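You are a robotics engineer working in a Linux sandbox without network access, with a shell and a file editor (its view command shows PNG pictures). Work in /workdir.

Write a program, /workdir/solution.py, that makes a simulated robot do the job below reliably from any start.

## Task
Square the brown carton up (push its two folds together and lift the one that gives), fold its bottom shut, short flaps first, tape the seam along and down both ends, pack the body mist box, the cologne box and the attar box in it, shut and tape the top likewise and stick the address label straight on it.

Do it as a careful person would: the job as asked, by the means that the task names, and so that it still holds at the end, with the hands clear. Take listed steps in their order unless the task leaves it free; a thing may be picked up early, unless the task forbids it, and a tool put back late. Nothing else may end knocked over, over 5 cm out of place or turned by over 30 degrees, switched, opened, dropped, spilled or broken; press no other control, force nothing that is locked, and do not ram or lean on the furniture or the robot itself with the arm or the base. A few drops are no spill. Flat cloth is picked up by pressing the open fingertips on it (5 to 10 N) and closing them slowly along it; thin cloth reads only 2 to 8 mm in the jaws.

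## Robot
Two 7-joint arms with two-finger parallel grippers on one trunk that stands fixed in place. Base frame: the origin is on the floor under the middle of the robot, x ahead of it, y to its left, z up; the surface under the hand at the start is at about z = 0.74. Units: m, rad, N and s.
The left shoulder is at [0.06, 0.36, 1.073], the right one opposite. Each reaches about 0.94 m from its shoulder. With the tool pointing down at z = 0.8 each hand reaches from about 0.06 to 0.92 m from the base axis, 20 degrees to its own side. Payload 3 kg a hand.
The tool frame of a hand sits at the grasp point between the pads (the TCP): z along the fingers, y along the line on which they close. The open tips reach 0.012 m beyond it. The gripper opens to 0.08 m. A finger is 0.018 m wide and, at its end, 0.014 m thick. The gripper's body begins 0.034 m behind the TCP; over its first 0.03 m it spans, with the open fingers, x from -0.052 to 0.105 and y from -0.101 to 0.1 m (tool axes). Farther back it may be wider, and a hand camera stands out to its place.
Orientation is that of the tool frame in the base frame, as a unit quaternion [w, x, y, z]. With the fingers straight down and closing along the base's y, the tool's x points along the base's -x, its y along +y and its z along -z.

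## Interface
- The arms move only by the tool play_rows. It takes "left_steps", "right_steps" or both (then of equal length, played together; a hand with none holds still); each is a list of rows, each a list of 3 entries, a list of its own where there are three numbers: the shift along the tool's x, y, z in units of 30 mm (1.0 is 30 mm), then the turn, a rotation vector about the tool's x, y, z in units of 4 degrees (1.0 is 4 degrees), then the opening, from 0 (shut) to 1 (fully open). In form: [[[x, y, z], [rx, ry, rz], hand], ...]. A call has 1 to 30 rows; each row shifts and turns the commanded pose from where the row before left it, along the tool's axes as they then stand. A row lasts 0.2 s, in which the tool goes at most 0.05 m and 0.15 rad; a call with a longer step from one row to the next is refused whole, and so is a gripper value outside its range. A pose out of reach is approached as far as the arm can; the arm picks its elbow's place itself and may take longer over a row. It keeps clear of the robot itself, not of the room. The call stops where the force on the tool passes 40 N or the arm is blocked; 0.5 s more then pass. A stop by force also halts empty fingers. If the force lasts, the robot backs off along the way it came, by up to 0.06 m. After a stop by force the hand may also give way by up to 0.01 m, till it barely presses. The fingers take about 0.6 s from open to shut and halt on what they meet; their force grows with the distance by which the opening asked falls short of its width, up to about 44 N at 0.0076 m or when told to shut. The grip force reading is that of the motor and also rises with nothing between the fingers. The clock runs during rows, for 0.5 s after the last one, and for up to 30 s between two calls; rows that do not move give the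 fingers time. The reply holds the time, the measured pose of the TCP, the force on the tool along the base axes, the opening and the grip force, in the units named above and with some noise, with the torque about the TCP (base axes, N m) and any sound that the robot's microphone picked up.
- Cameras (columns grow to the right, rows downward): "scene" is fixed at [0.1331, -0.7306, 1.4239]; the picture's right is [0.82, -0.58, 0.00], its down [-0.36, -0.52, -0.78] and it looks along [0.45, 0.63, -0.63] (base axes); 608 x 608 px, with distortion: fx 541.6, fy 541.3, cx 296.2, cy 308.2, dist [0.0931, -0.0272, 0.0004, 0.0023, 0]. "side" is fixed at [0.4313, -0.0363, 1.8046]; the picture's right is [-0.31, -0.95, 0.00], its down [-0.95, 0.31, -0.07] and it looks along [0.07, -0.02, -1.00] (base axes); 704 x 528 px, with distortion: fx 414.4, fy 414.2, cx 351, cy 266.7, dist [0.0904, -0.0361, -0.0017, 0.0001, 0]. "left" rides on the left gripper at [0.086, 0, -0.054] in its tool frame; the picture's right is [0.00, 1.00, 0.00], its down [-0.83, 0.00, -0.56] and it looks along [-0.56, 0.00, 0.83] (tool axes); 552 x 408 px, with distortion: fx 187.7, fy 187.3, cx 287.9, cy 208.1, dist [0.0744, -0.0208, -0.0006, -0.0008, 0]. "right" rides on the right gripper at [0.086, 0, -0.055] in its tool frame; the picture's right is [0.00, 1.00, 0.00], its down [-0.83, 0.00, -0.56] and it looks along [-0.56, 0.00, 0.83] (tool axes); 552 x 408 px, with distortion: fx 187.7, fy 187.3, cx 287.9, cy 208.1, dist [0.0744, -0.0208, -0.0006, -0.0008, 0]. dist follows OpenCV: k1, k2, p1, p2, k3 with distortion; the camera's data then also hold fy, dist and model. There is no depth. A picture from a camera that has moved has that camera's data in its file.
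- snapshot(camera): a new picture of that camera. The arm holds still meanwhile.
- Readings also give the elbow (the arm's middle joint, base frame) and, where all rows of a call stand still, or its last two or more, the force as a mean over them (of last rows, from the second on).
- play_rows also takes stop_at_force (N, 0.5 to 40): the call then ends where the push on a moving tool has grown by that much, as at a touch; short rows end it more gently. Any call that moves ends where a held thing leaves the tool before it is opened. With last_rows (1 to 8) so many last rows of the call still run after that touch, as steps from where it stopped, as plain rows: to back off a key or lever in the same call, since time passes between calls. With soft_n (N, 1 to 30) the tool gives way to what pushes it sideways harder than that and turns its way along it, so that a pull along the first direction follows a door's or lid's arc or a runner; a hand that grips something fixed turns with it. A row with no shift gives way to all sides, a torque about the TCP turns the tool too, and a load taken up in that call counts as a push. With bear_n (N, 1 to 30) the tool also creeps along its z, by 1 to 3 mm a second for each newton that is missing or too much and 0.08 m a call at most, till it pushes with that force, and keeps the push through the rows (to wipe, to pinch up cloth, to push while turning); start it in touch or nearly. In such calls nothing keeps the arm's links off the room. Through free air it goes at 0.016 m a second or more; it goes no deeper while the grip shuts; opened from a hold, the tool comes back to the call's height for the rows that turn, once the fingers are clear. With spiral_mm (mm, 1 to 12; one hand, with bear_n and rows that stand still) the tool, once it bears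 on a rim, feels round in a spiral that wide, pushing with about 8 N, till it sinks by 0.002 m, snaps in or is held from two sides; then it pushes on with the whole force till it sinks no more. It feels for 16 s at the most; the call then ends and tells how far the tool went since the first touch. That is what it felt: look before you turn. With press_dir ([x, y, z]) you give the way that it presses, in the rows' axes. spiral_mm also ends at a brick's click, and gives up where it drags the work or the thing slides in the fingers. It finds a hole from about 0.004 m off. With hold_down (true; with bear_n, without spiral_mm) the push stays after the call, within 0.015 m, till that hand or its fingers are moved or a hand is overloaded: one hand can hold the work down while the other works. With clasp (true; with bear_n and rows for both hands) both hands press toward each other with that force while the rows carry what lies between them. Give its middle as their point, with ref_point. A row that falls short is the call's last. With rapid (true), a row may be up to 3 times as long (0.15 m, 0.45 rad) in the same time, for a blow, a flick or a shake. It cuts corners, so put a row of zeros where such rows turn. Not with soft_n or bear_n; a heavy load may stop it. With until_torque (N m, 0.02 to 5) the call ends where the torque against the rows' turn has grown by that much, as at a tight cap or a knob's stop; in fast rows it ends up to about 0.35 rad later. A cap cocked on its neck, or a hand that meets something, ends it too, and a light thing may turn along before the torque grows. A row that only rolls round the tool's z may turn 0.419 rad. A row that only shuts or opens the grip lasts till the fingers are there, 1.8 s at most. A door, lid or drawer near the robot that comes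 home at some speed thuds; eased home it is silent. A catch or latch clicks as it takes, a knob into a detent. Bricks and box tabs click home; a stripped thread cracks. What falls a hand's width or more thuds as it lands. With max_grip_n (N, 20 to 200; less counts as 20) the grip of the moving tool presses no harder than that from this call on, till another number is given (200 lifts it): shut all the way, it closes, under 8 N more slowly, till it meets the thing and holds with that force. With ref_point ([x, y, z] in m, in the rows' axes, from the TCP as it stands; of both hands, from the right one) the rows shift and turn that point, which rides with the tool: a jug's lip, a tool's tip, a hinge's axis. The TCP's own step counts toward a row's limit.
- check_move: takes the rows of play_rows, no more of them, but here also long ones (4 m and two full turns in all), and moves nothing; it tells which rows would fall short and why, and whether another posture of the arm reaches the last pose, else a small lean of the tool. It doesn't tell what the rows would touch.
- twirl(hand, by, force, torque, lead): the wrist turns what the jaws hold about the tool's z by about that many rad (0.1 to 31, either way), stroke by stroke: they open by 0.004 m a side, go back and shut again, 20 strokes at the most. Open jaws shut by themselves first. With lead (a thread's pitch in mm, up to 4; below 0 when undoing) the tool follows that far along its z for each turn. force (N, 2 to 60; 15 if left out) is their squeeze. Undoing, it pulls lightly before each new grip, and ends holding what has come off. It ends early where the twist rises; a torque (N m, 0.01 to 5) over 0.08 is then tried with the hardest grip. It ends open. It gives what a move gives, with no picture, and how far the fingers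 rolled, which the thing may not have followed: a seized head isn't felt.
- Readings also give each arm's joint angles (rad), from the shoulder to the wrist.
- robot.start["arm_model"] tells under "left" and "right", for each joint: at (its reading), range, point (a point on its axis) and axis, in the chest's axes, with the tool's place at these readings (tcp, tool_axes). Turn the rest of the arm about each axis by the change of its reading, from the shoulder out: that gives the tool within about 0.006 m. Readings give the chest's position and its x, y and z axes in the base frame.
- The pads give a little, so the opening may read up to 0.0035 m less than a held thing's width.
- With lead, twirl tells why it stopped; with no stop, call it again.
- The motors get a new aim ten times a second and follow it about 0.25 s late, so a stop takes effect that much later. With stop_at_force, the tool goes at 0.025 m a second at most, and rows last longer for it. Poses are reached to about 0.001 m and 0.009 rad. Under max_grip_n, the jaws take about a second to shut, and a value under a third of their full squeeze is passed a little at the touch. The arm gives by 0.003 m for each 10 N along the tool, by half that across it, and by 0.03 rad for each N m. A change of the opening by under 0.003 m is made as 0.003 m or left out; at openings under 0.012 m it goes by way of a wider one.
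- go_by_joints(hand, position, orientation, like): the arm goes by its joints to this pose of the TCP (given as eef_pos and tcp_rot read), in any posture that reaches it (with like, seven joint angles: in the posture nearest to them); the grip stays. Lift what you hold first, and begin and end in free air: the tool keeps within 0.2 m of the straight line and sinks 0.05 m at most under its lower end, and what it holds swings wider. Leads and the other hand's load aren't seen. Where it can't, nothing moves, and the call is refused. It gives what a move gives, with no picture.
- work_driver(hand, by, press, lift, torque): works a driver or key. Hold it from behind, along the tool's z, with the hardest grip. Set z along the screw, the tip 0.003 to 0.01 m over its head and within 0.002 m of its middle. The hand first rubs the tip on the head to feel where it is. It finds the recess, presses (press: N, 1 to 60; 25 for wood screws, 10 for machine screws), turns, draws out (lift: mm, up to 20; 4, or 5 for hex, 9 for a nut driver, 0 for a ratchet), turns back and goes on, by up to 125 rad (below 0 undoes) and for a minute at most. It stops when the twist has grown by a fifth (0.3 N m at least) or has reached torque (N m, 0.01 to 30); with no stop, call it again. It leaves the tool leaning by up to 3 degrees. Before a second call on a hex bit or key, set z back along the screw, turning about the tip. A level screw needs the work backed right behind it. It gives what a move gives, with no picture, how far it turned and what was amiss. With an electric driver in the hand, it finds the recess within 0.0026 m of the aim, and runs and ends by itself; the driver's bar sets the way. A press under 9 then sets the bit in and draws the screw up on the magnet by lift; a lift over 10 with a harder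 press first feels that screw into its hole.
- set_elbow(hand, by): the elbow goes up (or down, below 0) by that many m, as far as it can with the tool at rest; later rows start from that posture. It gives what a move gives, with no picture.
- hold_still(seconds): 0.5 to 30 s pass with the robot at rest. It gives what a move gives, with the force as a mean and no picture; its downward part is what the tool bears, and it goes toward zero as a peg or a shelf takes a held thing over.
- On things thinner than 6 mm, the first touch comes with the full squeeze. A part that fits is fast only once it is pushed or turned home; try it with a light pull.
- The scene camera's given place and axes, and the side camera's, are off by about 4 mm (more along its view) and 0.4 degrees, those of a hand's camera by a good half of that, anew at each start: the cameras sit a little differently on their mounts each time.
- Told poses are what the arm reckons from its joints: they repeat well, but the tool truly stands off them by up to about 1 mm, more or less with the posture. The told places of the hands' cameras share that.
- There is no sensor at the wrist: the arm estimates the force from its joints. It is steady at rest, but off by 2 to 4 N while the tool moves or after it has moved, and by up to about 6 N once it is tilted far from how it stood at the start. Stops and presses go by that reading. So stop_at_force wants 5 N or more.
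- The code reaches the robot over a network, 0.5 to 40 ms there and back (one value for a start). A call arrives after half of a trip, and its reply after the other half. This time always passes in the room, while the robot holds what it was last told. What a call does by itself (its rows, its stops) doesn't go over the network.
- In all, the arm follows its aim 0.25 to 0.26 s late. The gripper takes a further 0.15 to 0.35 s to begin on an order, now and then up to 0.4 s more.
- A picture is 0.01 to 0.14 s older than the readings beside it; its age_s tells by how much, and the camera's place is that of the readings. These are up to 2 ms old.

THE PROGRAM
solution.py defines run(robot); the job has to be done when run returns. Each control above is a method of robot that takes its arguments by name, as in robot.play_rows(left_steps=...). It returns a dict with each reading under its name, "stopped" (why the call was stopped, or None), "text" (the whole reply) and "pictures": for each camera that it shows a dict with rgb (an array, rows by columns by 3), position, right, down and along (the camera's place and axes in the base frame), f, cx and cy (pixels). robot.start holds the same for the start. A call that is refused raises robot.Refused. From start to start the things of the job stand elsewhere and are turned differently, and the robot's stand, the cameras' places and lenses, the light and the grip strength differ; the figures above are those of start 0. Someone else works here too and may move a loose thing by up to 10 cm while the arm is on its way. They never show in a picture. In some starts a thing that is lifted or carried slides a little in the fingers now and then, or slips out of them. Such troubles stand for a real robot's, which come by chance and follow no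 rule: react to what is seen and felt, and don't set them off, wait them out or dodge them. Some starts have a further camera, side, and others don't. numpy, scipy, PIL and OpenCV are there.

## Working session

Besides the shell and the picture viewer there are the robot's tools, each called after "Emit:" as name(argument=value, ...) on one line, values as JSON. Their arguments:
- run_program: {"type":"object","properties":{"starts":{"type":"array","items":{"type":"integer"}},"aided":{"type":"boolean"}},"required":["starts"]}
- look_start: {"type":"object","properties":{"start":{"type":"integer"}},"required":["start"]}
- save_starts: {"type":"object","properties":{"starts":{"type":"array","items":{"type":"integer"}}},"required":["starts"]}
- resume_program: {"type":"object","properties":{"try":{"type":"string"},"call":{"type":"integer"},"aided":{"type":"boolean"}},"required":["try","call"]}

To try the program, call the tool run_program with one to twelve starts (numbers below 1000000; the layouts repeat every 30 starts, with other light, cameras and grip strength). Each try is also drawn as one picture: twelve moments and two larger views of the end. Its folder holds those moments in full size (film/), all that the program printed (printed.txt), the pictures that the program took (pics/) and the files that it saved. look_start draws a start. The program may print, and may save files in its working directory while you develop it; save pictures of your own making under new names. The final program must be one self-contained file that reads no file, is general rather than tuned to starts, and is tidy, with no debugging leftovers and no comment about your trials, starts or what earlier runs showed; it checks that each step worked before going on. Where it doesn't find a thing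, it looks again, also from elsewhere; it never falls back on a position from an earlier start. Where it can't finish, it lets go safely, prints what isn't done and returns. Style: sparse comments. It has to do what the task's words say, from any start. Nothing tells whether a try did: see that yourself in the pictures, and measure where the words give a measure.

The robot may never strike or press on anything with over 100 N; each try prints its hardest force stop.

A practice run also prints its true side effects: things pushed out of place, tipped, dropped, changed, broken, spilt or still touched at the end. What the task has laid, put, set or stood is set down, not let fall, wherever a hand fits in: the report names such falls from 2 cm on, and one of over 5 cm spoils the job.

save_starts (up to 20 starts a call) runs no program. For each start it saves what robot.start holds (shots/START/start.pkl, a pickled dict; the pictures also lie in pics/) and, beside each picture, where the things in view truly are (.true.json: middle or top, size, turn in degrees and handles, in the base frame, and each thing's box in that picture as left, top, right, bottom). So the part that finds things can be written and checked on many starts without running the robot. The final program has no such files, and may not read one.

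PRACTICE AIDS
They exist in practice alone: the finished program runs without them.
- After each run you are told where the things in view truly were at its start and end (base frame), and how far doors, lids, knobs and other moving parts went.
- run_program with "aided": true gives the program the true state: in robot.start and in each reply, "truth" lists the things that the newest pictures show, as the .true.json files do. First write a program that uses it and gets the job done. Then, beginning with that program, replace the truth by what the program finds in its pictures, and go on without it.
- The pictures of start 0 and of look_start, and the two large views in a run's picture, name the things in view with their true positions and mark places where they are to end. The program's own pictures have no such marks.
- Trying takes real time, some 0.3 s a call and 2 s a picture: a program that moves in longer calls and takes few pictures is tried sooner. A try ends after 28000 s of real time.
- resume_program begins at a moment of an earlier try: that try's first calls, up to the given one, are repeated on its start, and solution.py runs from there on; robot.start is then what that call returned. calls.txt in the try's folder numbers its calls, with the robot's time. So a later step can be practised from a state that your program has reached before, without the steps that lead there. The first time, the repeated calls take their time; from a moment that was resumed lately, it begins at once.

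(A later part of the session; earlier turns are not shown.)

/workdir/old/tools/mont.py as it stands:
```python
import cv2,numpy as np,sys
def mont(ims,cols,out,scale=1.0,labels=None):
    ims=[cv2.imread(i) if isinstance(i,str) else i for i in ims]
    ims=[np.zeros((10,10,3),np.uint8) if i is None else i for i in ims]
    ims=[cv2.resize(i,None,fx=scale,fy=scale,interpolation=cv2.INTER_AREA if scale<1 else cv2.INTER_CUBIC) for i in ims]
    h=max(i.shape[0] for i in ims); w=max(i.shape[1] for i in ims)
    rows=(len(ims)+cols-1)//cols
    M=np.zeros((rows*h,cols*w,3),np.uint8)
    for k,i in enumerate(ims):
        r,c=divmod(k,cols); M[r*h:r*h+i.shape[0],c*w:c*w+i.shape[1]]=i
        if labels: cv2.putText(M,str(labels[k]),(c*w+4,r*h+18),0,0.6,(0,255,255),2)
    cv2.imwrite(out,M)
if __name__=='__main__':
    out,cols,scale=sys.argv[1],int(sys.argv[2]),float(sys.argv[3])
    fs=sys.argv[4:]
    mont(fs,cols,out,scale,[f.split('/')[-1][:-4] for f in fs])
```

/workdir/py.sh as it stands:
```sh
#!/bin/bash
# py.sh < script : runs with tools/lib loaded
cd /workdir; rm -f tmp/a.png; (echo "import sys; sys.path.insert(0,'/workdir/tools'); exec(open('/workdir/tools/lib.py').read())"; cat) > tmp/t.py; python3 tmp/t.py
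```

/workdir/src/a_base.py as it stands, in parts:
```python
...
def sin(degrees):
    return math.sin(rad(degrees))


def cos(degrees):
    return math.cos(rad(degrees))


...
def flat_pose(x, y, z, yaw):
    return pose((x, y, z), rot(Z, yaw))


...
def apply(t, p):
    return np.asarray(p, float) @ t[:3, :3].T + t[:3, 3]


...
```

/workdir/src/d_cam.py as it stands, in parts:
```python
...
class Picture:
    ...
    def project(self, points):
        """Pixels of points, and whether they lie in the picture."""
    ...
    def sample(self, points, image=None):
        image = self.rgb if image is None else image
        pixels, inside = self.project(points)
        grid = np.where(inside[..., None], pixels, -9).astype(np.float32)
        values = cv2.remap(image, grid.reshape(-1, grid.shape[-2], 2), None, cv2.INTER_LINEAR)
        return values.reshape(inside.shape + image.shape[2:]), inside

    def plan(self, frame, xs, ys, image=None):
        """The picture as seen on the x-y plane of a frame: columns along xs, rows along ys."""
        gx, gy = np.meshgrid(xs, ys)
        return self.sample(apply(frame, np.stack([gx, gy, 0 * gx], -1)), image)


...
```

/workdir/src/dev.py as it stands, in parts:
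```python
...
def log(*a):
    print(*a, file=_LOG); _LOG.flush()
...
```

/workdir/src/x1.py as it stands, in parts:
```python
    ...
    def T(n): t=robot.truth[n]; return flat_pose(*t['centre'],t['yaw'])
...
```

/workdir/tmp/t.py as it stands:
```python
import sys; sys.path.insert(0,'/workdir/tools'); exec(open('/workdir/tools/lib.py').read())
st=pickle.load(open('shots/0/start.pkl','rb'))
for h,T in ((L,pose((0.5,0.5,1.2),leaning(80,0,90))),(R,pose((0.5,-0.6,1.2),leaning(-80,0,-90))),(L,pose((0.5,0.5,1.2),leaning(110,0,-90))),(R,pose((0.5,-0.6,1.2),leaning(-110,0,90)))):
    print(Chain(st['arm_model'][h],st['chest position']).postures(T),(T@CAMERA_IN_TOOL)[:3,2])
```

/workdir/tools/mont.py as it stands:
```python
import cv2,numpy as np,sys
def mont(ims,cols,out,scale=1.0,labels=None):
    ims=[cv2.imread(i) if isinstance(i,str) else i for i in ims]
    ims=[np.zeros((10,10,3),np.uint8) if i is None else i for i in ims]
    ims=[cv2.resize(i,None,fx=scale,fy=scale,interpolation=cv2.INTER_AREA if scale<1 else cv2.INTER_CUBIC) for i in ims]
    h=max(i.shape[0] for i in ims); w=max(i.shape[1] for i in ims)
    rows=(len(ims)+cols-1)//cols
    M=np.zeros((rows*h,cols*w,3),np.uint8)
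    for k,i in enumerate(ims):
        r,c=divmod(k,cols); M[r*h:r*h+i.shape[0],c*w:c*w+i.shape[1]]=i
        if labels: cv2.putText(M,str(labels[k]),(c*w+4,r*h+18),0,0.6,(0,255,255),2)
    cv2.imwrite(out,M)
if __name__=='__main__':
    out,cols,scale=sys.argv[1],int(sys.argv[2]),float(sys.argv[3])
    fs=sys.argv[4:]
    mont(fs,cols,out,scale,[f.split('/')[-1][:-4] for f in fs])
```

Emit:
run_program(starts=[11,12,13,14,15,16,18,19,20], aided=true)

```text
start 11: the program ran to its end; ended at 21 s after 22 calls; force stops 0; side effects: none; picture: runs/036_start11/film.png
truly, at the start (base frame, m): brown carton middle [0.421, -0.121, 0.742], turned -95.0 degrees; body mist box middle [0.349, 0.096, 0.758], turned 69.0 degrees; brown carton inside top [0.377, -0.117, 0.813], turned -95.0 degrees; cologne box middle [0.524, 0.059, 0.758], turned 87.0 degrees; attar box middle [0.379, 0.224, 0.758], turned 108.0 degrees; address label middle [0.638, 0.04, 0.815], turned -90.0 degrees; brown carton back top flap middle [0.494, -0.268, 0.751], turned to 0.0 degrees (shut 90.0, open 0.0); brown carton right top flap middle [0.487, -0.298, 0.744], turned to -0.0 degrees (shut 90.0, open 0.0); brown carton back wall middle [0.408, -0.26, 0.751], turned to 178.0 degrees (shut 90.0, open 0.0); brown carton right wall middle [0.405, -0.29, 0.744], turned to 2.0 degrees (shut 90.0, open 0.0); red tape gun middle [0.504, -0.506, 0.769], turned 10.0 degrees; brown carton front top flap middle [0.507, -0.129, 0.742], turned to 0.0 degrees (shut 90.0, open 0.0); label feeder middle [0.681, 0.04, 0.777], turned -90.0 degrees; brown carton left top flap middle [0.506, -0.099, 0.748], turned to 0.0 degrees (shut 90.0, open 0.0); carton leaflet middle [0.889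, -0.28, 0.873], turned -90.0 degrees; brown carton left wall middle [0.424, -0.091, 0.748], turned to 2.0 degrees (shut 90.0, open 0.0)
truly, at the end (base frame, m): body mist box middle [0.349, 0.096, 0.758], turned 69.0 degrees; brown carton inside top [0.377, -0.117, 0.813], turned -95.0 degrees; cologne box middle [0.524, 0.059, 0.758], turned 87.0 degrees; attar box middle [0.379, 0.224, 0.758], turned 108.0 degrees; address label middle [0.638, 0.04, 0.815], turned -90.0 degrees; red tape gun middle [0.504, -0.506, 0.769], turned 10.0 degrees
truly, parts that move: brown carton back top flap turns from 90 (shut) to 0 (open) degrees: 0 at the start, 0 to 0 on the way, 0 at the end; brown carton right top flap turns from 90 (shut) to 0 (open) degrees: -0 at the start, -0 to -0 on the way, -0 at the end; brown carton back wall turns from 90 (shut) to 0 (open) degrees: 178 at the start, 178 to 178 on the way, 178 at the end; brown carton right wall turns from 90 (shut) to 0 (open) degrees: 2 at the start, 2 to 2 on the way, 2 at the end; brown carton front top flap turns from 90 (shut) to 0 (open) degrees: 0 at the start, 0 to 0 on the way, 0 at the end; brown carton left top flap turns from 90 (shut) to 0 (open) degrees: 0 at the start, 0 to 0 on the way, 0 at the end; brown carton left wall turns from 90 (shut) to 0 (open) degrees: 2 at the start, 2 to 2 on the way, 2 at the end; brown carton right bottom flap turns from 90 (shut) to 0 (open) degrees: -0 at the start, -0 to -0 on the way, -0 at the end

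start 12: the program ran to its end; ended at 25 s after 22 calls; force stops 0; side effects: none; picture: runs/036_start12/film.png
truly, at the start (base frame, m): brown carton middle [0.358, -0.123, 0.742], turned -92.0 degrees; body mist box middle [0.31, 0.092, 0.758], turned -124.0 degrees; brown carton inside top [0.313, -0.121, 0.813], turned -92.0 degrees; cologne box middle [0.472, 0.125, 0.758], turned -6.0 degrees; attar box middle [0.6, 0.212, 0.758], turned 97.0 degrees; address label middle [0.556, -0.081, 0.815], turned -84.0 degrees; carton leaflet middle [0.803, -0.255, 0.873], turned -89.0 degrees; brown carton back top flap middle [0.438, -0.266, 0.751], turned to 0.0 degrees (shut 90.0, open 0.0); red tape gun middle [0.492, -0.5, 0.769], turned -6.0 degrees; label feeder middle [0.599, -0.076, 0.777], turned -84.0 degrees; brown carton back wall middle [0.352, -0.262, 0.751], turned to 178.0 degrees (shut 90.0, open 0.0); brown carton front top flap middle [0.444, -0.126, 0.742], turned to 0.0 degrees (shut 90.0, open 0.0); brown carton left top flap middle [0.441, -0.096, 0.748], turned to 0.0 degrees (shut 90.0, open 0.0); brown carton left wall middle [0.359, -0.092, 0.748], turned to 2.0 degrees (shut 90.0, open 0.0); brown carton back bottom flap middle [0.266, -0.259, 0.751], turned to 0.0 degrees (shut 90.0, open 0.0)
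truly, at the end (base frame, m): body mist box middle [0.31, 0.092, 0.758], turned -124.0 degrees; brown carton inside top [0.313, -0.121, 0.813], turned -92.0 degrees; cologne box middle [0.472, 0.125, 0.758], turned -6.0 degrees; attar box middle [0.6, 0.212, 0.758], turned 97.0 degrees; address label middle [0.556, -0.081, 0.815], turned -84.0 degrees; red tape gun middle [0.492, -0.5, 0.769], turned -6.0 degrees
truly, parts that move: brown carton back top flap turns from 90 (shut) to 0 (open) degrees: 0 at the start, 0 to 0 on the way, 0 at the end; brown carton back wall turns from 90 (shut) to 0 (open) degrees: 178 at the start, 178 to 178 on the way, 178 at the end; brown carton front top flap turns from 90 (shut) to 0 (open) degrees: 0 at the start, 0 to 0 on the way, 0 at the end; brown carton left top flap turns from 90 (shut) to 0 (open) degrees: 0 at the start, 0 to 0 on the way, 0 at the end; brown carton left wall turns from 90 (shut) to 0 (open) degrees: 2 at the start, 2 to 2 on the way, 2 at the end; brown carton back bottom flap turns from 90 (shut) to 0 (open) degrees: 0 at the start, 0 to 0 on the way, 0 at the end; brown carton left bottom flap turns from 90 (shut) to 0 (open) degrees: 0 at the start, 0 to 0 on the way, 0 at the end; brown carton front bottom flap turns from 90 (shut) to 0 (open) degrees: 0 at the start, 0 to 0 on the way, 0 at the end

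start 13: the program ran to its end; ended at 24 s after 22 calls; force stops 0; side effects: none; picture: runs/036_start13/film.png
truly, at the start (base frame, m): brown carton middle [0.447, -0.113, 0.742], turned -93.0 degrees; body mist box middle [0.374, 0.104, 0.758], turned 26.0 degrees; brown carton inside top [0.402, -0.11, 0.813], turned -93.0 degrees; cologne box middle [0.481, 0.102, 0.758], turned 171.0 degrees; attar box middle [0.411, 0.231, 0.758], turned 61.0 degrees; address label middle [0.619, -0.047, 0.815], turned -107.0 degrees; brown carton back top flap middle [0.525, -0.257, 0.751], turned to 0.0 degrees (shut 90.0, open 0.0); brown carton back wall middle [0.439, -0.253, 0.751], turned to 178.0 degrees (shut 90.0, open 0.0); brown carton right top flap middle [0.52, -0.287, 0.744], turned to -0.0 degrees (shut 90.0, open 0.0); brown carton right wall middle [0.438, -0.283, 0.744], turned to 2.0 degrees (shut 90.0, open 0.0); brown carton front top flap middle [0.533, -0.118, 0.742], turned to 0.0 degrees (shut 90.0, open 0.0); brown carton left top flap middle [0.531, -0.087, 0.748], turned to 0.0 degrees (shut 90.0, open 0.0); brown carton left wall middle [0.448, -0.083, 0.748], turned to 2.0 degrees (shut 90.0, open 0.0); brown carton back bottom flap middle [0.353, -0.248, 0.751], turned to 0.0 degrees (shut 90.0, open 0.0); brown carton right bottom flap middle [0.355, -0.278, 0.744], turned to -0.0 degrees (shut 90.0, open 0.0); brown carton front bottom flap middle [0.361, -0.108, 0.742], turned to 0.0 degrees (shut 90.0, open 0.0)
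truly, at the end (base frame, m): body mist box middle [0.374, 0.104, 0.758], turned 26.0 degrees; brown carton inside top [0.402, -0.11, 0.813], turned -93.0 degrees; cologne box middle [0.481, 0.102, 0.758], turned 171.0 degrees; attar box middle [0.411, 0.231, 0.758], turned 61.0 degrees; address label middle [0.619, -0.047, 0.815], turned -107.0 degrees
truly, parts that move: brown carton back top flap turns from 90 (shut) to 0 (open) degrees: 0 at the start, 0 to 0 on the way, 0 at the end; brown carton back wall turns from 90 (shut) to 0 (open) degrees: 178 at the start, 178 to 178 on the way, 178 at the end; brown carton right top flap turns from 90 (shut) to 0 (open) degrees: -0 at the start, -0 to -0 on the way, -0 at the end; brown carton right wall turns from 90 (shut) to 0 (open) degrees: 2 at the start, 2 to 2 on the way, 2 at the end; brown carton front top flap turns from 90 (shut) to 0 (open) degrees: 0 at the start, 0 to 0 on the way, 0 at the end; brown carton left top flap turns from 90 (shut) to 0 (open) degrees: 0 at the start, 0 to 0 on the way, 0 at the end; brown carton left wall turns from 90 (shut) to 0 (open) degrees: 2 at the start, 2 to 2 on the way, 2 at the end; brown carton back bottom flap turns from 90 (shut) to 0 (open) degrees: 0 at the start, 0 to 0 on the way, 0 at the end

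start 14: the program ran to its end; ended at 25 s after 22 calls; force stops 0; side effects: none; picture: runs/036_start14/film.png
truly, at the start (base frame, m): brown carton middle [0.479, -0.077, 0.742], turned -96.0 degrees; body mist box middle [0.333, 0.146, 0.758], turned 177.0 degrees; brown carton inside top [0.434, -0.072, 0.813], turned -96.0 degrees; cologne box middle [0.485, 0.117, 0.758], turned -125.0 degrees; attar box middle [0.475, 0.289, 0.758], turned 69.0 degrees; address label middle [0.616, 0.124, 0.815], turned -64.0 degrees; brown carton back wall middle [0.463, -0.216, 0.751], turned to 178.0 degrees (shut 90.0, open 0.0); brown carton back top flap middle [0.549, -0.225, 0.751], turned to 0.0 degrees (shut 90.0, open 0.0); brown carton right wall middle [0.46, -0.246, 0.744], turned to 2.0 degrees (shut 90.0, open 0.0); brown carton back bottom flap middle [0.377, -0.206, 0.751], turned to 0.0 degrees (shut 90.0, open 0.0); brown carton right top flap middle [0.542, -0.255, 0.744], turned to -0.0 degrees (shut 90.0, open 0.0); brown carton right bottom flap middle [0.378, -0.236, 0.744], turned to -0.0 degrees (shut 90.0, open 0.0); brown carton left wall middle [0.482, -0.047, 0.748], turned to 2.0 degrees (shut 90.0, open 0.0); brown carton front top flap middle [0.564, -0.086, 0.742], turned to 0.0 degrees (shut 90.0, open 0.0); brown carton left top flap middle [0.564, -0.056, 0.748], turned to 0.0 degrees (shut 90.0, open 0.0); brown carton front bottom flap middle [0.393, -0.067, 0.742], turned to 0.0 degrees (shut 90.0, open 0.0)
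truly, at the end (base frame, m): body mist box middle [0.333, 0.146, 0.758], turned 177.0 degrees; brown carton inside top [0.434, -0.072, 0.813], turned -96.0 degrees; cologne box middle [0.485, 0.117, 0.758], turned -125.0 degrees; attar box middle [0.475, 0.289, 0.758], turned 69.0 degrees; address label middle [0.616, 0.124, 0.815], turned -64.0 degrees; red tape gun middle [0.451, -0.485, 0.769], turned 13.0 degrees
truly, parts that move: brown carton back wall turns from 90 (shut) to 0 (open) degrees: 178 at the start, 178 to 178 on the way, 178 at the end; brown carton back top flap turns from 90 (shut) to 0 (open) degrees: 0 at the start, 0 to 0 on the way, 0 at the end; brown carton right wall turns from 90 (shut) to 0 (open) degrees: 2 at the start, 2 to 2 on the way, 2 at the end; brown carton back bottom flap turns from 90 (shut) to 0 (open) degrees: 0 at the start, 0 to 0 on the way, 0 at the end; brown carton right top flap turns from 90 (shut) to 0 (open) degrees: -0 at the start, -0 to -0 on the way, -0 at the end; brown carton right bottom flap turns from 90 (shut) to 0 (open) degrees: -0 at the start, -0 to -0 on the way, -0 at the end; brown carton left wall turns from 90 (shut) to 0 (open) degrees: 2 at the start, 2 to 2 on the way, 2 at the end; brown carton front top flap turns from 90 (shut) to 0 (open) degrees: 0 at the start, 0 to 0 on the way, 0 at the end

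start 15: the program ran to its end; ended at 22 s after 22 calls; force stops 0; side effects: none; picture: runs/036_start15/film.png
truly, at the start (base frame, m): brown carton middle [0.408, -0.138, 0.742], turned -108.0 degrees; body mist box middle [0.32, 0.148, 0.758], turned -119.0 degrees; brown carton inside top [0.365, -0.124, 0.813], turned -108.0 degrees; cologne box middle [0.439, 0.115, 0.758], turned 179.0 degrees; attar box middle [0.406, 0.275, 0.758], turned 40.0 degrees; address label middle [0.605, -0.003, 0.815], turned -88.0 degrees; brown carton left top flap middle [0.495, -0.134, 0.748], turned to 0.0 degrees (shut 90.0, open 0.0); brown carton front top flap middle [0.49, -0.164, 0.742], turned to 0.0 degrees (shut 90.0, open 0.0); brown carton back top flap middle [0.448, -0.297, 0.751], turned to 0.0 degrees (shut 90.0, open 0.0); label feeder middle [0.648, -0.001, 0.777], turned -88.0 degrees; brown carton right top flap middle [0.435, -0.325, 0.744], turned to -0.0 degrees (shut 90.0, open 0.0); brown carton left wall middle [0.417, -0.109, 0.748], turned to 2.0 degrees (shut 90.0, open 0.0); carton leaflet middle [0.879, -0.303, 0.873], turned -93.0 degrees; red tape gun middle [0.488, -0.456, 0.769], turned 19.0 degrees; brown carton back wall middle [0.365, -0.271, 0.751], turned to 178.0 degrees (shut 90.0, open 0.0); brown carton right wall middle [0.356, -0.3, 0.744], turned to 2.0 degrees (shut 90.0, open 0.0)
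truly, at the end (base frame, m): body mist box middle [0.32, 0.148, 0.758], turned -119.0 degrees; brown carton inside top [0.365, -0.124, 0.813], turned -108.0 degrees; cologne box middle [0.439, 0.115, 0.758], turned 179.0 degrees; attar box middle [0.406, 0.275, 0.758], turned 40.0 degrees; address label middle [0.605, -0.003, 0.815], turned -88.0 degrees
truly, parts that move: brown carton left top flap turns from 90 (shut) to 0 (open) degrees: 0 at the start, 0 to 0 on the way, 0 at the end; brown carton front top flap turns from 90 (shut) to 0 (open) degrees: 0 at the start, 0 to 0 on the way, 0 at the end; brown carton back top flap turns from 90 (shut) to 0 (open) degrees: 0 at the start, 0 to 0 on the way, 0 at the end; brown carton right top flap turns from 90 (shut) to 0 (open) degrees: -0 at the start, -0 to -0 on the way, -0 at the end; brown carton left wall turns from 90 (shut) to 0 (open) degrees: 2 at the start, 2 to 2 on the way, 2 at the end; brown carton back wall turns from 90 (shut) to 0 (open) degrees: 178 at the start, 178 to 178 on the way, 178 at the end; brown carton right wall turns from 90 (shut) to 0 (open) degrees: 2 at the start, 2 to 2 on the way, 2 at the end; brown carton back bottom flap turns from 90 (shut) to 0 (open) degrees: 0 at the start, 0 to 0 on the way, 0 at the end

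start 16: the program ran to its end; ended at 26 s after 22 calls; force stops 0; side effects: none; picture: runs/036_start16/film.png
truly, at the start (base frame, m): brown carton middle [0.434, -0.141, 0.742], turned -70.0 degrees; body mist box middle [0.413, 0.188, 0.758], turned 35.0 degrees; brown carton inside top [0.392, -0.156, 0.813], turned -70.0 degrees; cologne box middle [0.567, 0.047, 0.758], turned 125.0 degrees; attar box middle [0.617, 0.181, 0.758], turned 25.0 degrees; address label middle [0.648, -0.127, 0.815], turned -113.0 degrees; brown carton back top flap middle [0.563, -0.243, 0.751], turned to 0.0 degrees (shut 90.0, open 0.0); brown carton back wall middle [0.482, -0.273, 0.751], turned to 178.0 degrees (shut 90.0, open 0.0); brown carton front top flap middle [0.515, -0.112, 0.742], turned to 0.0 degrees (shut 90.0, open 0.0); brown carton left top flap middle [0.501, -0.085, 0.748], turned to 0.0 degrees (shut 90.0, open 0.0); brown carton left wall middle [0.424, -0.113, 0.748], turned to 2.0 degrees (shut 90.0, open 0.0); brown carton right top flap middle [0.57, -0.273, 0.744], turned to -0.0 degrees (shut 90.0, open 0.0); brown carton right wall middle [0.493, -0.301, 0.744], turned to 2.0 degrees (shut 90.0, open 0.0); brown carton back bottom flap middle [0.401, -0.302, 0.751], turned to 0.0 degrees (shut 90.0, open 0.0); label feeder middle [0.688, -0.143, 0.777], turned -113.0 degrees; brown carton front bottom flap middle [0.353, -0.171, 0.742], turned to 0.0 degrees (shut 90.0, open 0.0)
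truly, at the end (base frame, m): body mist box middle [0.413, 0.188, 0.758], turned 35.0 degrees; brown carton inside top [0.392, -0.156, 0.813], turned -70.0 degrees; cologne box middle [0.567, 0.047, 0.758], turned 125.0 degrees; attar box middle [0.617, 0.181, 0.758], turned 25.0 degrees; address label middle [0.648, -0.127, 0.815], turned -113.0 degrees; red tape gun middle [0.584, -0.617, 0.769], turned 9.0 degrees
truly, parts that move: brown carton back top flap turns from 90 (shut) to 0 (open) degrees: 0 at the start, 0 to 0 on the way, 0 at the end; brown carton back wall turns from 90 (shut) to 0 (open) degrees: 178 at the start, 178 to 178 on the way, 178 at the end; brown carton front top flap turns from 90 (shut) to 0 (open) degrees: 0 at the start, 0 to 0 on the way, 0 at the end; brown carton left top flap turns from 90 (shut) to 0 (open) degrees: 0 at the start, 0 to 0 on the way, 0 at the end; brown carton left wall turns from 90 (shut) to 0 (open) degrees: 2 at the start, 2 to 2 on the way, 2 at the end; brown carton right top flap turns from 90 (shut) to 0 (open) degrees: -0 at the start, -0 to -0 on the way, -0 at the end; brown carton right wall turns from 90 (shut) to 0 (open) degrees: 2 at the start, 2 to 2 on the way, 2 at the end; brown carton back bottom flap turns from 90 (shut) to 0 (open) degrees: 0 at the start, 0 to 0 on the way, 0 at the end

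start 18: the program ran to its end; ended at 20 s after 22 calls; force stops 0; side effects: none; picture: runs/036_start18/film.png
truly, at the start (base frame, m): brown carton middle [0.464, -0.149, 0.742], turned -85.0 degrees; body mist box middle [0.37, 0.132, 0.758], turned -145.0 degrees; brown carton inside top [0.42, -0.153, 0.813], turned -85.0 degrees; cologne box middle [0.508, 0.098, 0.758], turned 21.0 degrees; attar box middle [0.316, 0.287, 0.758], turned -84.0 degrees; address label middle [0.595, 0.002, 0.815], turned -86.0 degrees; carton leaflet middle [0.753, -0.317, 0.873], turned -83.0 degrees; brown carton back top flap middle [0.563, -0.281, 0.751], turned to 0.0 degrees (shut 90.0, open 0.0); brown carton right top flap middle [0.562, -0.311, 0.744], turned to -0.0 degrees (shut 90.0, open 0.0); brown carton back wall middle [0.477, -0.289, 0.751], turned to 178.0 degrees (shut 90.0, open 0.0); brown carton right wall middle [0.48, -0.319, 0.744], turned to 2.0 degrees (shut 90.0, open 0.0); brown carton front top flap middle [0.55, -0.141, 0.742], turned to 0.0 degrees (shut 90.0, open 0.0); brown carton left top flap middle [0.543, -0.112, 0.748], turned to 0.0 degrees (shut 90.0, open 0.0); red tape gun middle [0.461, -0.487, 0.769], turned 0.0 degrees; brown carton back bottom flap middle [0.391, -0.296, 0.751], turned to 0.0 degrees (shut 90.0, open 0.0); brown carton right bottom flap middle [0.397, -0.326, 0.744], turned to -0.0 degrees (shut 90.0, open 0.0)
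truly, at the end (base frame, m): brown carton middle [0.464, -0.149, 0.742], turned -85.0 degrees; body mist box middle [0.37, 0.132, 0.758], turned -145.0 degrees; brown carton inside top [0.42, -0.153, 0.813], turned -85.0 degrees; cologne box middle [0.508, 0.098, 0.758], turned 21.0 degrees; attar box middle [0.316, 0.287, 0.758], turned -84.0 degrees; address label middle [0.595, 0.002, 0.815], turned -86.0 degrees; red tape gun middle [0.461, -0.487, 0.769], turned 0.0 degrees
truly, parts that move: brown carton back top flap turns from 90 (shut) to 0 (open) degrees: 0 at the start, 0 to 0 on the way, 0 at the end; brown carton right top flap turns from 90 (shut) to 0 (open) degrees: -0 at the start, -0 to -0 on the way, -0 at the end; brown carton back wall turns from 90 (shut) to 0 (open) degrees: 178 at the start, 178 to 178 on the way, 178 at the end; brown carton right wall turns from 90 (shut) to 0 (open) degrees: 2 at the start, 2 to 2 on the way, 2 at the end; brown carton front top flap turns from 90 (shut) to 0 (open) degrees: 0 at the start, 0 to 0 on the way, 0 at the end; brown carton left top flap turns from 90 (shut) to 0 (open) degrees: 0 at the start, 0 to 0 on the way, 0 at the end; brown carton back bottom flap turns from 90 (shut) to 0 (open) degrees: 0 at the start, 0 to 0 on the way, 0 at the end; brown carton right bottom flap turns from 90 (shut) to 0 (open) degrees: -0 at the start, -0 to -0 on the way, -0 at the end

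start 19: the program ran to its end; ended at 28 s after 22 calls; force stops 0; side effects: none; picture: runs/036_start19/film.png
truly, at the start (base frame, m): brown carton middle [0.421, -0.164, 0.742], turned -92.0 degrees; body mist box middle [0.382, 0.171, 0.758], turned -93.0 degrees; brown carton inside top [0.376, -0.163, 0.813], turned -92.0 degrees; cologne box middle [0.423, 0.055, 0.758], turned 131.0 degrees; attar box middle [0.602, 0.166, 0.758], turned -103.0 degrees; address label middle [0.549, 0.026, 0.815], turned -105.0 degrees; brown carton left top flap middle [0.504, -0.136, 0.748], turned to 0.0 degrees (shut 90.0, open 0.0); brown carton front top flap middle [0.507, -0.167, 0.742], turned to 0.0 degrees (shut 90.0, open 0.0); brown carton left wall middle [0.422, -0.134, 0.748], turned to 2.0 degrees (shut 90.0, open 0.0); brown carton back top flap middle [0.503, -0.306, 0.751], turned to 0.0 degrees (shut 90.0, open 0.0); label feeder middle [0.591, 0.015, 0.777], turned -105.0 degrees; brown carton back wall middle [0.417, -0.304, 0.751], turned to 178.0 degrees (shut 90.0, open 0.0); brown carton left bottom flap middle [0.339, -0.132, 0.748], turned to 0.0 degrees (shut 90.0, open 0.0); brown carton front bottom flap middle [0.334, -0.162, 0.742], turned to 0.0 degrees (shut 90.0, open 0.0); brown carton right top flap middle [0.499, -0.336, 0.744], turned to -0.0 degrees (shut 90.0, open 0.0); brown carton right wall middle [0.416, -0.334, 0.744], turned to 2.0 degrees (shut 90.0, open 0.0)
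truly, at the end (base frame, m): body mist box middle [0.382, 0.171, 0.758], turned -93.0 degrees; brown carton inside top [0.376, -0.163, 0.813], turned -92.0 degrees; cologne box middle [0.423, 0.055, 0.758], turned 131.0 degrees; attar box middle [0.602, 0.166, 0.758], turned -103.0 degrees; address label middle [0.549, 0.026, 0.815], turned -105.0 degrees; red tape gun middle [0.493, -0.522, 0.769], turned 23.0 degrees
truly, parts that move: brown carton left top flap turns from 90 (shut) to 0 (open) degrees: 0 at the start, 0 to 0 on the way, 0 at the end; brown carton front top flap turns from 90 (shut) to 0 (open) degrees: 0 at the start, 0 to 0 on the way, 0 at the end; brown carton left wall turns from 90 (shut) to 0 (open) degrees: 2 at the start, 2 to 2 on the way, 2 at the end; brown carton back top flap turns from 90 (shut) to 0 (open) degrees: 0 at the start, 0 to 0 on the way, 0 at the end; brown carton back wall turns from 90 (shut) to 0 (open) degrees: 178 at the start, 178 to 178 on the way, 178 at the end; brown carton left bottom flap turns from 90 (shut) to 0 (open) degrees: 0 at the start, 0 to 0 on the way, 0 at the end; brown carton front bottom flap turns from 90 (shut) to 0 (open) degrees: 0 at the start, 0 to 0 on the way, 0 at the end; brown carton right top flap turns from 90 (shut) to 0 (open) degrees: -0 at the start, -0 to -0 on the way, -0 at the end

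start 20: the program crashed; ended at 7 s after 9 calls; force stops 0; side effects: none; picture: runs/036_start20/film.png
truly, at the start (base frame, m): brown carton middle [0.4, -0.184, 0.742], turned -87.0 degrees; body mist box middle [0.384, 0.005, 0.758], turned 175.0 degrees; brown carton inside top [0.355, -0.187, 0.813], turned -87.0 degrees; cologne box middle [0.557, 0.024, 0.758], turned -87.0 degrees; attar box middle [0.533, 0.162, 0.758], turned -67.0 degrees; address label middle [0.658, -0.171, 0.815], turned -99.0 degrees; brown carton back top flap middle [0.493, -0.32, 0.751], turned to 0.0 degrees (shut 90.0, open 0.0); brown carton right top flap middle [0.491, -0.35, 0.744], turned to -0.0 degrees (shut 90.0, open 0.0); brown carton back wall middle [0.407, -0.324, 0.751], turned to 178.0 degrees (shut 90.0, open 0.0); brown carton right wall middle [0.409, -0.354, 0.744], turned to 2.0 degrees (shut 90.0, open 0.0); brown carton front top flap middle [0.486, -0.18, 0.742], turned to 0.0 degrees (shut 90.0, open 0.0); brown carton right bottom flap middle [0.326, -0.358, 0.744], turned to -0.0 degrees (shut 90.0, open 0.0); brown carton left top flap middle [0.48, -0.15, 0.748], turned to 0.0 degrees (shut 90.0, open 0.0); brown carton back bottom flap middle [0.321, -0.329, 0.751], turned to 0.0 degrees (shut 90.0, open 0.0); label feeder middle [0.701, -0.177, 0.777], turned -99.0 degrees; brown carton left wall middle [0.398, -0.154, 0.748], turned to 2.0 degrees (shut 90.0, open 0.0)
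truly, at the end (base frame, m): body mist box middle [0.384, 0.005, 0.758], turned 175.0 degrees; brown carton inside top [0.355, -0.187, 0.813], turned -87.0 degrees; cologne box middle [0.557, 0.024, 0.758], turned -87.0 degrees; attar box middle [0.533, 0.162, 0.758], turned -67.0 degrees; address label middle [0.658, -0.171, 0.815], turned -99.0 degrees; brown carton left wall middle [0.398, -0.154, 0.748], turned to 2.0 degrees (shut 90.0, open 0.0); brown carton back wall middle [0.407, -0.324, 0.751], turned to 178.0 degrees (shut 90.0, open 0.0); brown carton right wall middle [0.409, -0.354, 0.744], turned to 2.0 degrees (shut 90.0, open 0.0); brown carton left top flap middle [0.48, -0.15, 0.748], turned to 0.0 degrees (shut 90.0, open 0.0); brown carton back top flap middle [0.493, -0.32, 0.751], turned to 0.0 degrees (shut 90.0, open 0.0); brown carton right top flap middle [0.491, -0.35, 0.744], turned to -0.0 degrees (shut 90.0, open 0.0); brown carton front top flap middle [0.486, -0.18, 0.742], turned to 0.0 degrees (shut 90.0, open 0.0); brown carton right bottom flap middle [0.326, -0.358, 0.744], turned to -0.0 degrees (shut 90.0, open 0.0); brown carton back bottom flap middle [0.321, -0.329, 0.751], turned to 0.0 degrees (shut 90.0, open 0.0); brown carton left bottom flap middle [0.316, -0.159, 0.748], turned to 0.0 degrees (shut 90.0, open 0.0); brown carton front bottom flap middle [0.313, -0.189, 0.742], turned to 0.0 degrees (shut 90.0, open 0.0)
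truly, parts that move: brown carton back top flap turns from 90 (shut) to 0 (open) degrees: 0 at the start, 0 to 0 on the way, 0 at the end; brown carton right top flap turns from 90 (shut) to 0 (open) degrees: -0 at the start, -0 to -0 on the way, -0 at the end; brown carton back wall turns from 90 (shut) to 0 (open) degrees: 178 at the start, 178 to 178 on the way, 178 at the end; brown carton right wall turns from 90 (shut) to 0 (open) degrees: 2 at the start, 2 to 2 on the way, 2 at the end; brown carton front top flap turns from 90 (shut) to 0 (open) degrees: 0 at the start, 0 to 0 on the way, 0 at the end; brown carton right bottom flap turns from 90 (shut) to 0 (open) degrees: -0 at the start, -0 to -0 on the way, -0 at the end; brown carton left top flap turns from 90 (shut) to 0 (open) degrees: 0 at the start, 0 to 0 on the way, 0 at the end; brown carton back bottom flap turns from 90 (shut) to 0 (open) degrees: 0 at the start, 0 to 0 on the way, 0 at the end
Traceback (most recent call last):
  File "solution.py", line 518, in run
    G=T('red tape gun'); G[2,3]=TABLE
  File "solution.py", line 513, in T
    def T(n): t=robot.truth[n]; return flat_pose(*t['centre'],t['yaw'])
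                ~~~~~~~~~~~^^^
KeyError: 'red tape gun'
```

```bash
cd /workdir && cat > tools/lib.py <<'E'
import glob,pickle,sys,time,os
sys.path.insert(0,'/workdir/tools')
from mont import mont
exec(''.join(open(f).read() for f in sorted(glob.glob('/workdir/src/[a-w]_*.py'))))
np.set_printoptions(precision=4,suppress=True,linewidth=200)
def lastrun(): return sorted(glob.glob('/workdir/runs/*'))[-1]
def raw(f):
    d=pickle.load(open(f[:-4]+'.pkl','rb')); d['rgb']=np.ascontiguousarray(cv2.imread(f[:-4]+'.png')[:,:,::-1]); return d
def files(run,pat='*'): return sorted(glob.glob(f'{run}/d*{pat}*.pkl'))
def rundir(n,s=''): return sorted(glob.glob(f'/workdir/runs/{n:03d}_start{s}' if s!='' else f'/workdir/runs/{n:03d}_*'))
def tpose(t): return flat_pose(*t.get('centre',t.get('top')),t['yaw'])
SURV=sorted([d for n in (34,35,36) for d in rundir(n)],key=lambda d:int(d.split('start')[1]))
def gridplan(p,F,x0,x1,y0,y1,res,step):
    xs=np.arange(x0,x1,res); ys=np.arange(y1,y0,-res)
    im=np.ascontiguousarray(p.plan(F,xs,ys)[0][:,:,::-1]); im=(255*(im/255.)**0.65).astype(np.uint8)
    for x in np.arange(np.ceil(x0/step)*step,x1,step):
        for y in np.arange(np.ceil(y0/step)*step,y1,step):
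            cv2.circle(im,(int(round((x-x0)/res)),int(round((y1-y)/res))),1,(0,255,0),-1)
            cv2.putText(im,f'{y*1000:.0f}',(0,int((y1-y)/res)+4),0,0.4,(255,255,255),1)
        cv2.putText(im,f'{x*1000:.0f}',(int((x-x0)/res)-10,im.shape[0]-3),0,0.4,(255,255,255),1)
    return im
E
./py.sh <<'E'
ims=[];lab=[]
for d in SURV:
    f=files(d,'003_survey')
    if f: ims.append(raw(f[0])['rgb'][:300,40:460,::-1]); lab.append(d.split('start')[1])
mont(ims[:20],5,'tmp/a.png',0.75,lab)
print(raw(f[0])['truth']['red tape gun'] if 'red tape gun' in raw(f[0])['truth'] else '', raw(f[0])['truth']['attar box'],{k:v for k,v in raw(f[0]).items() if k not in('rgb','truth','fresh')})
try:
    import matplotlib; print('mpl')
except: print('no mpl')
E
```

```text
 {'name': 'attar box', 'centre': [0.665, 0.176, 0.758], 'size': [0.052, 0.1, 0.036], 'yaw': -170.0, 'tilt': 0, 'foot_top_z': [0.74, 0.776]} {'position': array([0.5997, 0.199 , 1.2006]), 'right': array([-0.0018,  0.9989, -0.0469]), 'down': array([0.9676, 0.0136, 0.252 ]), 'along': array([ 0.2524, -0.0449, -0.9666]), 'f': 187.7, 'cx': 287.9, 'cy': 208.1, 'fy': 187.3, 'dist': array([ 0.0744, -0.0208, -0.0006, -0.0008,  0.    ]), 'model': 'radial', 'age_s': 0.039, 'call': 5}
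no mpl
```

View /workdir/tmp/a.png

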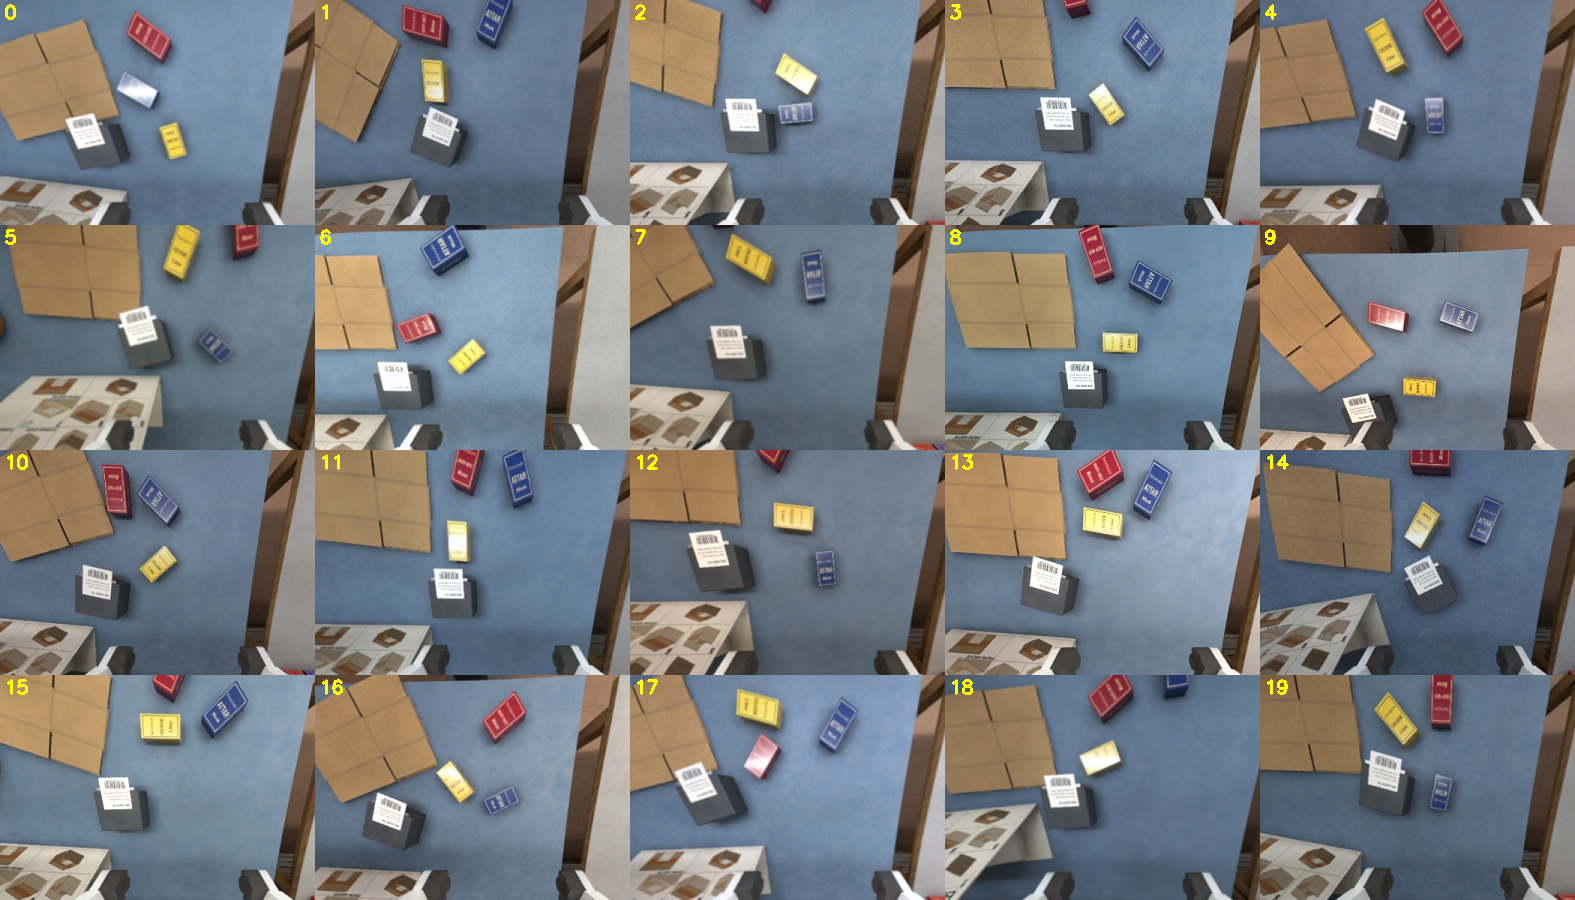

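```bash
cd /workdir && ./py.sh <<'E'
def table_colour(rgb):
    px=rgb[::4,::4].reshape(-1,3).astype(float)+1
    r=np.log(px[:,2]/px[:,0]); ok=px.sum(1)>120
    t=np.percentile(r[ok],85)
    return np.median(px[ok&(abs(r-t)<0.12)],0)
W=700; im=np.zeros((W,2*W,3),np.uint8); rng=np.random.default_rng(0)
cols={'table':(255,200,120),'brown carton':(60,130,190),'body mist box':(120,0,255),'cologne box':(0,255,255),'attar box':(255,40,40),'address label':(255,255,255),'label feeder':(120,120,120),'handle':(0,0,255),'roll':(0,255,0)}
tabs=[]
for d in SURV:
  for f in files(d):
    if 'away' in f: continue
    r=raw(f); p=Picture(r); tc=table_colour(p.rgb); tabs.append(tc); T=r['truth']
    bal=(cv2.GaussianBlur(p.rgb,(0,0),0.8).astype(np.float32)+2)/tc.astype(np.float32)
    for n,c in cols.items():
        u=rng.uniform(-1,1,(14,3))
        if n=='table': pts=u*(0.1,0.02,0)+(0.62,0.36,0.74)
        elif n in('handle','roll'):
            if 'red tape gun' not in r['fresh']: continue
            G=tpose(T['red tape gun']); pts=apply(G,u*(0.05,0.004,0)+(-0.09,-0.0175,0.015)) if n=='handle' else apply(G,np.column_stack([0.0365+0.046*np.cos(u[:,0]*3.14),0.0075+0.046*np.sin(u[:,0]*3.14),0*u[:,0]+0.026]))
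        elif n not in r['fresh']: continue
        elif n=='brown carton': pts=apply(tpose(T[n]),u*(0.15,0.1,0)+(0.07,0,0.008))
        elif n=='label feeder': pts=apply(tpose(T[n]),u*(0.05,0.015,0)+(0,0.03,0.037))
        else: h=np.array(T[n]['size'])/2; pts=apply(tpose(T[n]),u*h*(0.7,0.8,0)+(0,0,h[2]))
        px,ok=p.project(pts); ok&=px[:,1]<250
        for v in p.sample(pts[None],bal)[0][0][ok]:
            a,b,l=np.log(v[0]/v[1]),np.log(v[1]/v[2]),np.log(v[1])
            cv2.circle(im,(int(200+a*200),int(500-b*200)),0,c,-1)
            cv2.circle(im,(int(W+200+(a+b)*150),int(250-l*150)),0,c,-1)
for k in np.arange(-1,3,0.5):
    cv2.putText(im,f'{k}',(int(200+k*200),690),0,0.4,(255,255,255)); cv2.putText(im,f'{k}',(0,int(500-k*200)),0,0.4,(255,255,255))
    cv2.putText(im,f'{k}',(int(W+200+k*150),690),0,0.4,(255,255,255)); cv2.putText(im,f'{-k}',(W,int(250+k*150)),0,0.4,(255,255,255))
cv2.imwrite('tmp/a.png',im); tabs=np.array(tabs); print(np.percentile(tabs,[0,5,50,95,100],axis=0)); print(np.percentile(np.log(tabs[:,2]/tabs[:,0]),[0,1,5,50,95,100]))
E
```

```text
[[ 73.    89.   100.  ]
 [ 82.45  99.   116.45]
 [ 99.   118.   140.  ]
 [118.55 141.   165.55]
 [146.   166.   187.  ]]
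[0.2143 0.2218 0.2403 0.3374 0.4262 0.4547]
```

View /workdir/tmp/a.png

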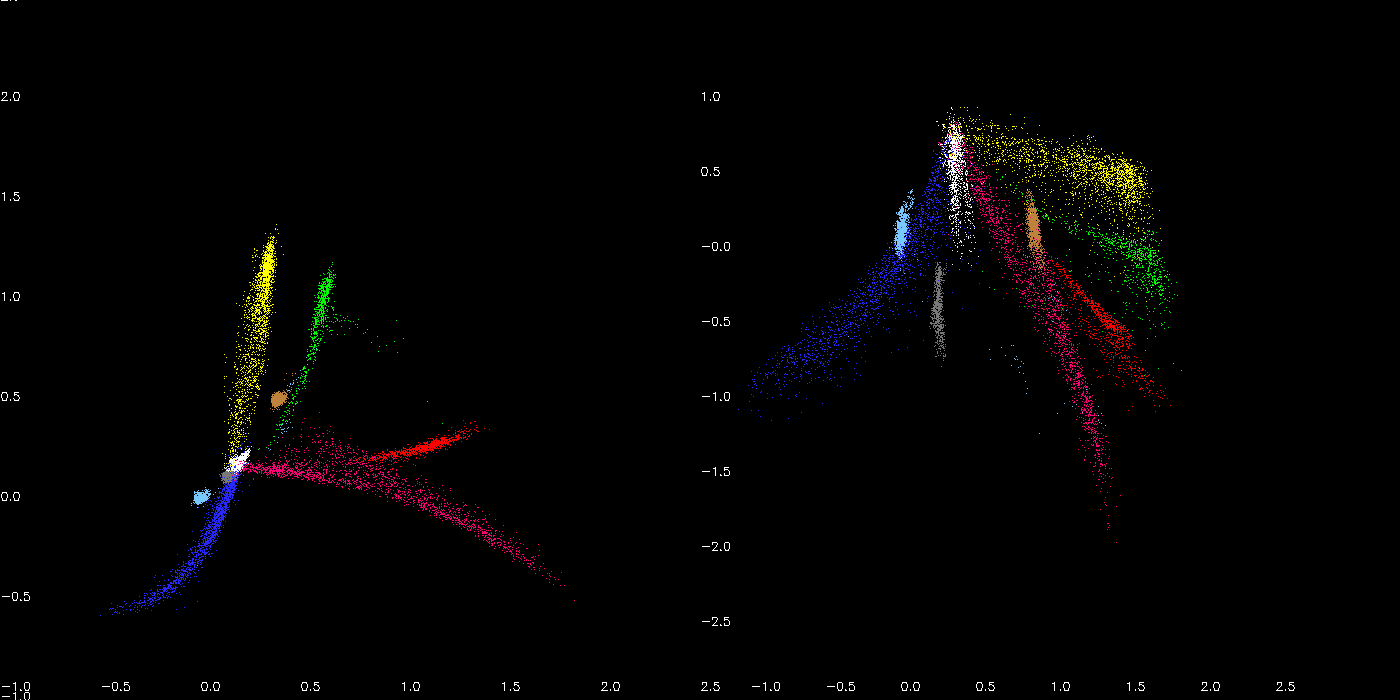

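```bash
cd /workdir && ./py.sh <<'E'
def table_colour(rgb):
    px=rgb[::4,::4].reshape(-1,3).astype(float)+1
    r=np.log(px[:,2]/px[:,0]); ok=px.sum(1)>120
    t=np.percentile(r[ok],85)
    return px[ok&(abs(r-t)<0.12)].mean(0)
ch=lambda v:(np.log(v[0]/v[1]),np.log(v[1]/v[2]),v[1])
np.set_printoptions(precision=3)
for d in SURV[:9]:
  for h in HANDS[:1]:
    A=[];B=[]
    for f in files(d,h):
        if 'away' in f: continue
        r=raw(f); A.append(ch(table_colour(r['rgb']))); B.append(ch(r['rgb'][-18:,150:400].reshape(-1,3).mean(0)))
    A=np.array(A);B=np.array(B); print(d[-7:],A.mean(0),A.std(0),(B-A).mean(0),(B-A).std(0),B[:,2].max().round(),r['f'],r['cx'],r['cy'],r['rgb'].shape)
ims=[]
for d in SURV[:6]:
    st=np.array([raw(f)['rgb'] for f in files(d,'left')]); ims.append(st[0][240:400,90:500,::-1])
mont(ims,2,'tmp/a.png',1.8)
E
```

```text
_start0 [ -0.186  -0.175 129.733] [ 0.004  0.004 10.412] [ 0.194  0.162 19.018] [ 0.02   0.028 11.141] 164.0 187.7 287.9 208.1 (408, 552, 3)
_start1 [ -0.181  -0.182 110.966] [0.005 0.003 3.02 ] [ 0.202  0.182 34.737] [ 0.013  0.012 28.572] 180.0 187.7 287.9 208.1 (408, 552, 3)
_start2 [ -0.17   -0.161 126.986] [0.006 0.003 9.441] [ 0.189  0.171 46.556] [ 0.01   0.011 24.756] 217.0 187.7 287.9 208.1 (408, 552, 3)
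_start3 [ -0.189  -0.175 125.85 ] [0.004 0.003 8.083] [ 0.199  0.175 31.101] [ 0.015  0.011 30.175] 198.0 187.7 287.9 208.1 (408, 552, 3)
_start4 [ -0.171  -0.196 111.16 ] [0.005 0.005 5.314] [ 0.208  0.216 55.466] [ 0.012  0.01  23.563] 198.0 187.7 287.9 208.1 (408, 552, 3)
_start5 [ -0.166  -0.115 110.401] [0.003 0.002 7.005] [ 0.191  0.173 55.266] [ 0.004  0.002 26.268] 213.0 187.7 287.9 208.1 (408, 552, 3)
_start6 [ -0.179  -0.137 138.354] [0.005 0.001 7.692] [ 0.195  0.173 43.944] [ 0.009  0.009 19.2  ] 210.0 187.7 287.9 208.1 (408, 552, 3)
_start7 [ -0.14   -0.123 118.163] [0.007 0.005 8.757] [ 0.202  0.199 63.539] [ 0.018  0.016 27.516] 208.0 187.7 287.9 208.1 (408, 552, 3)
_start8 [ -0.226  -0.172 121.791] [0.004 0.002 2.722] [ 0.209  0.178 31.02 ] [ 0.015  0.02  23.598] 175.0 187.7 287.9 208.1 (408, 552, 3)
```

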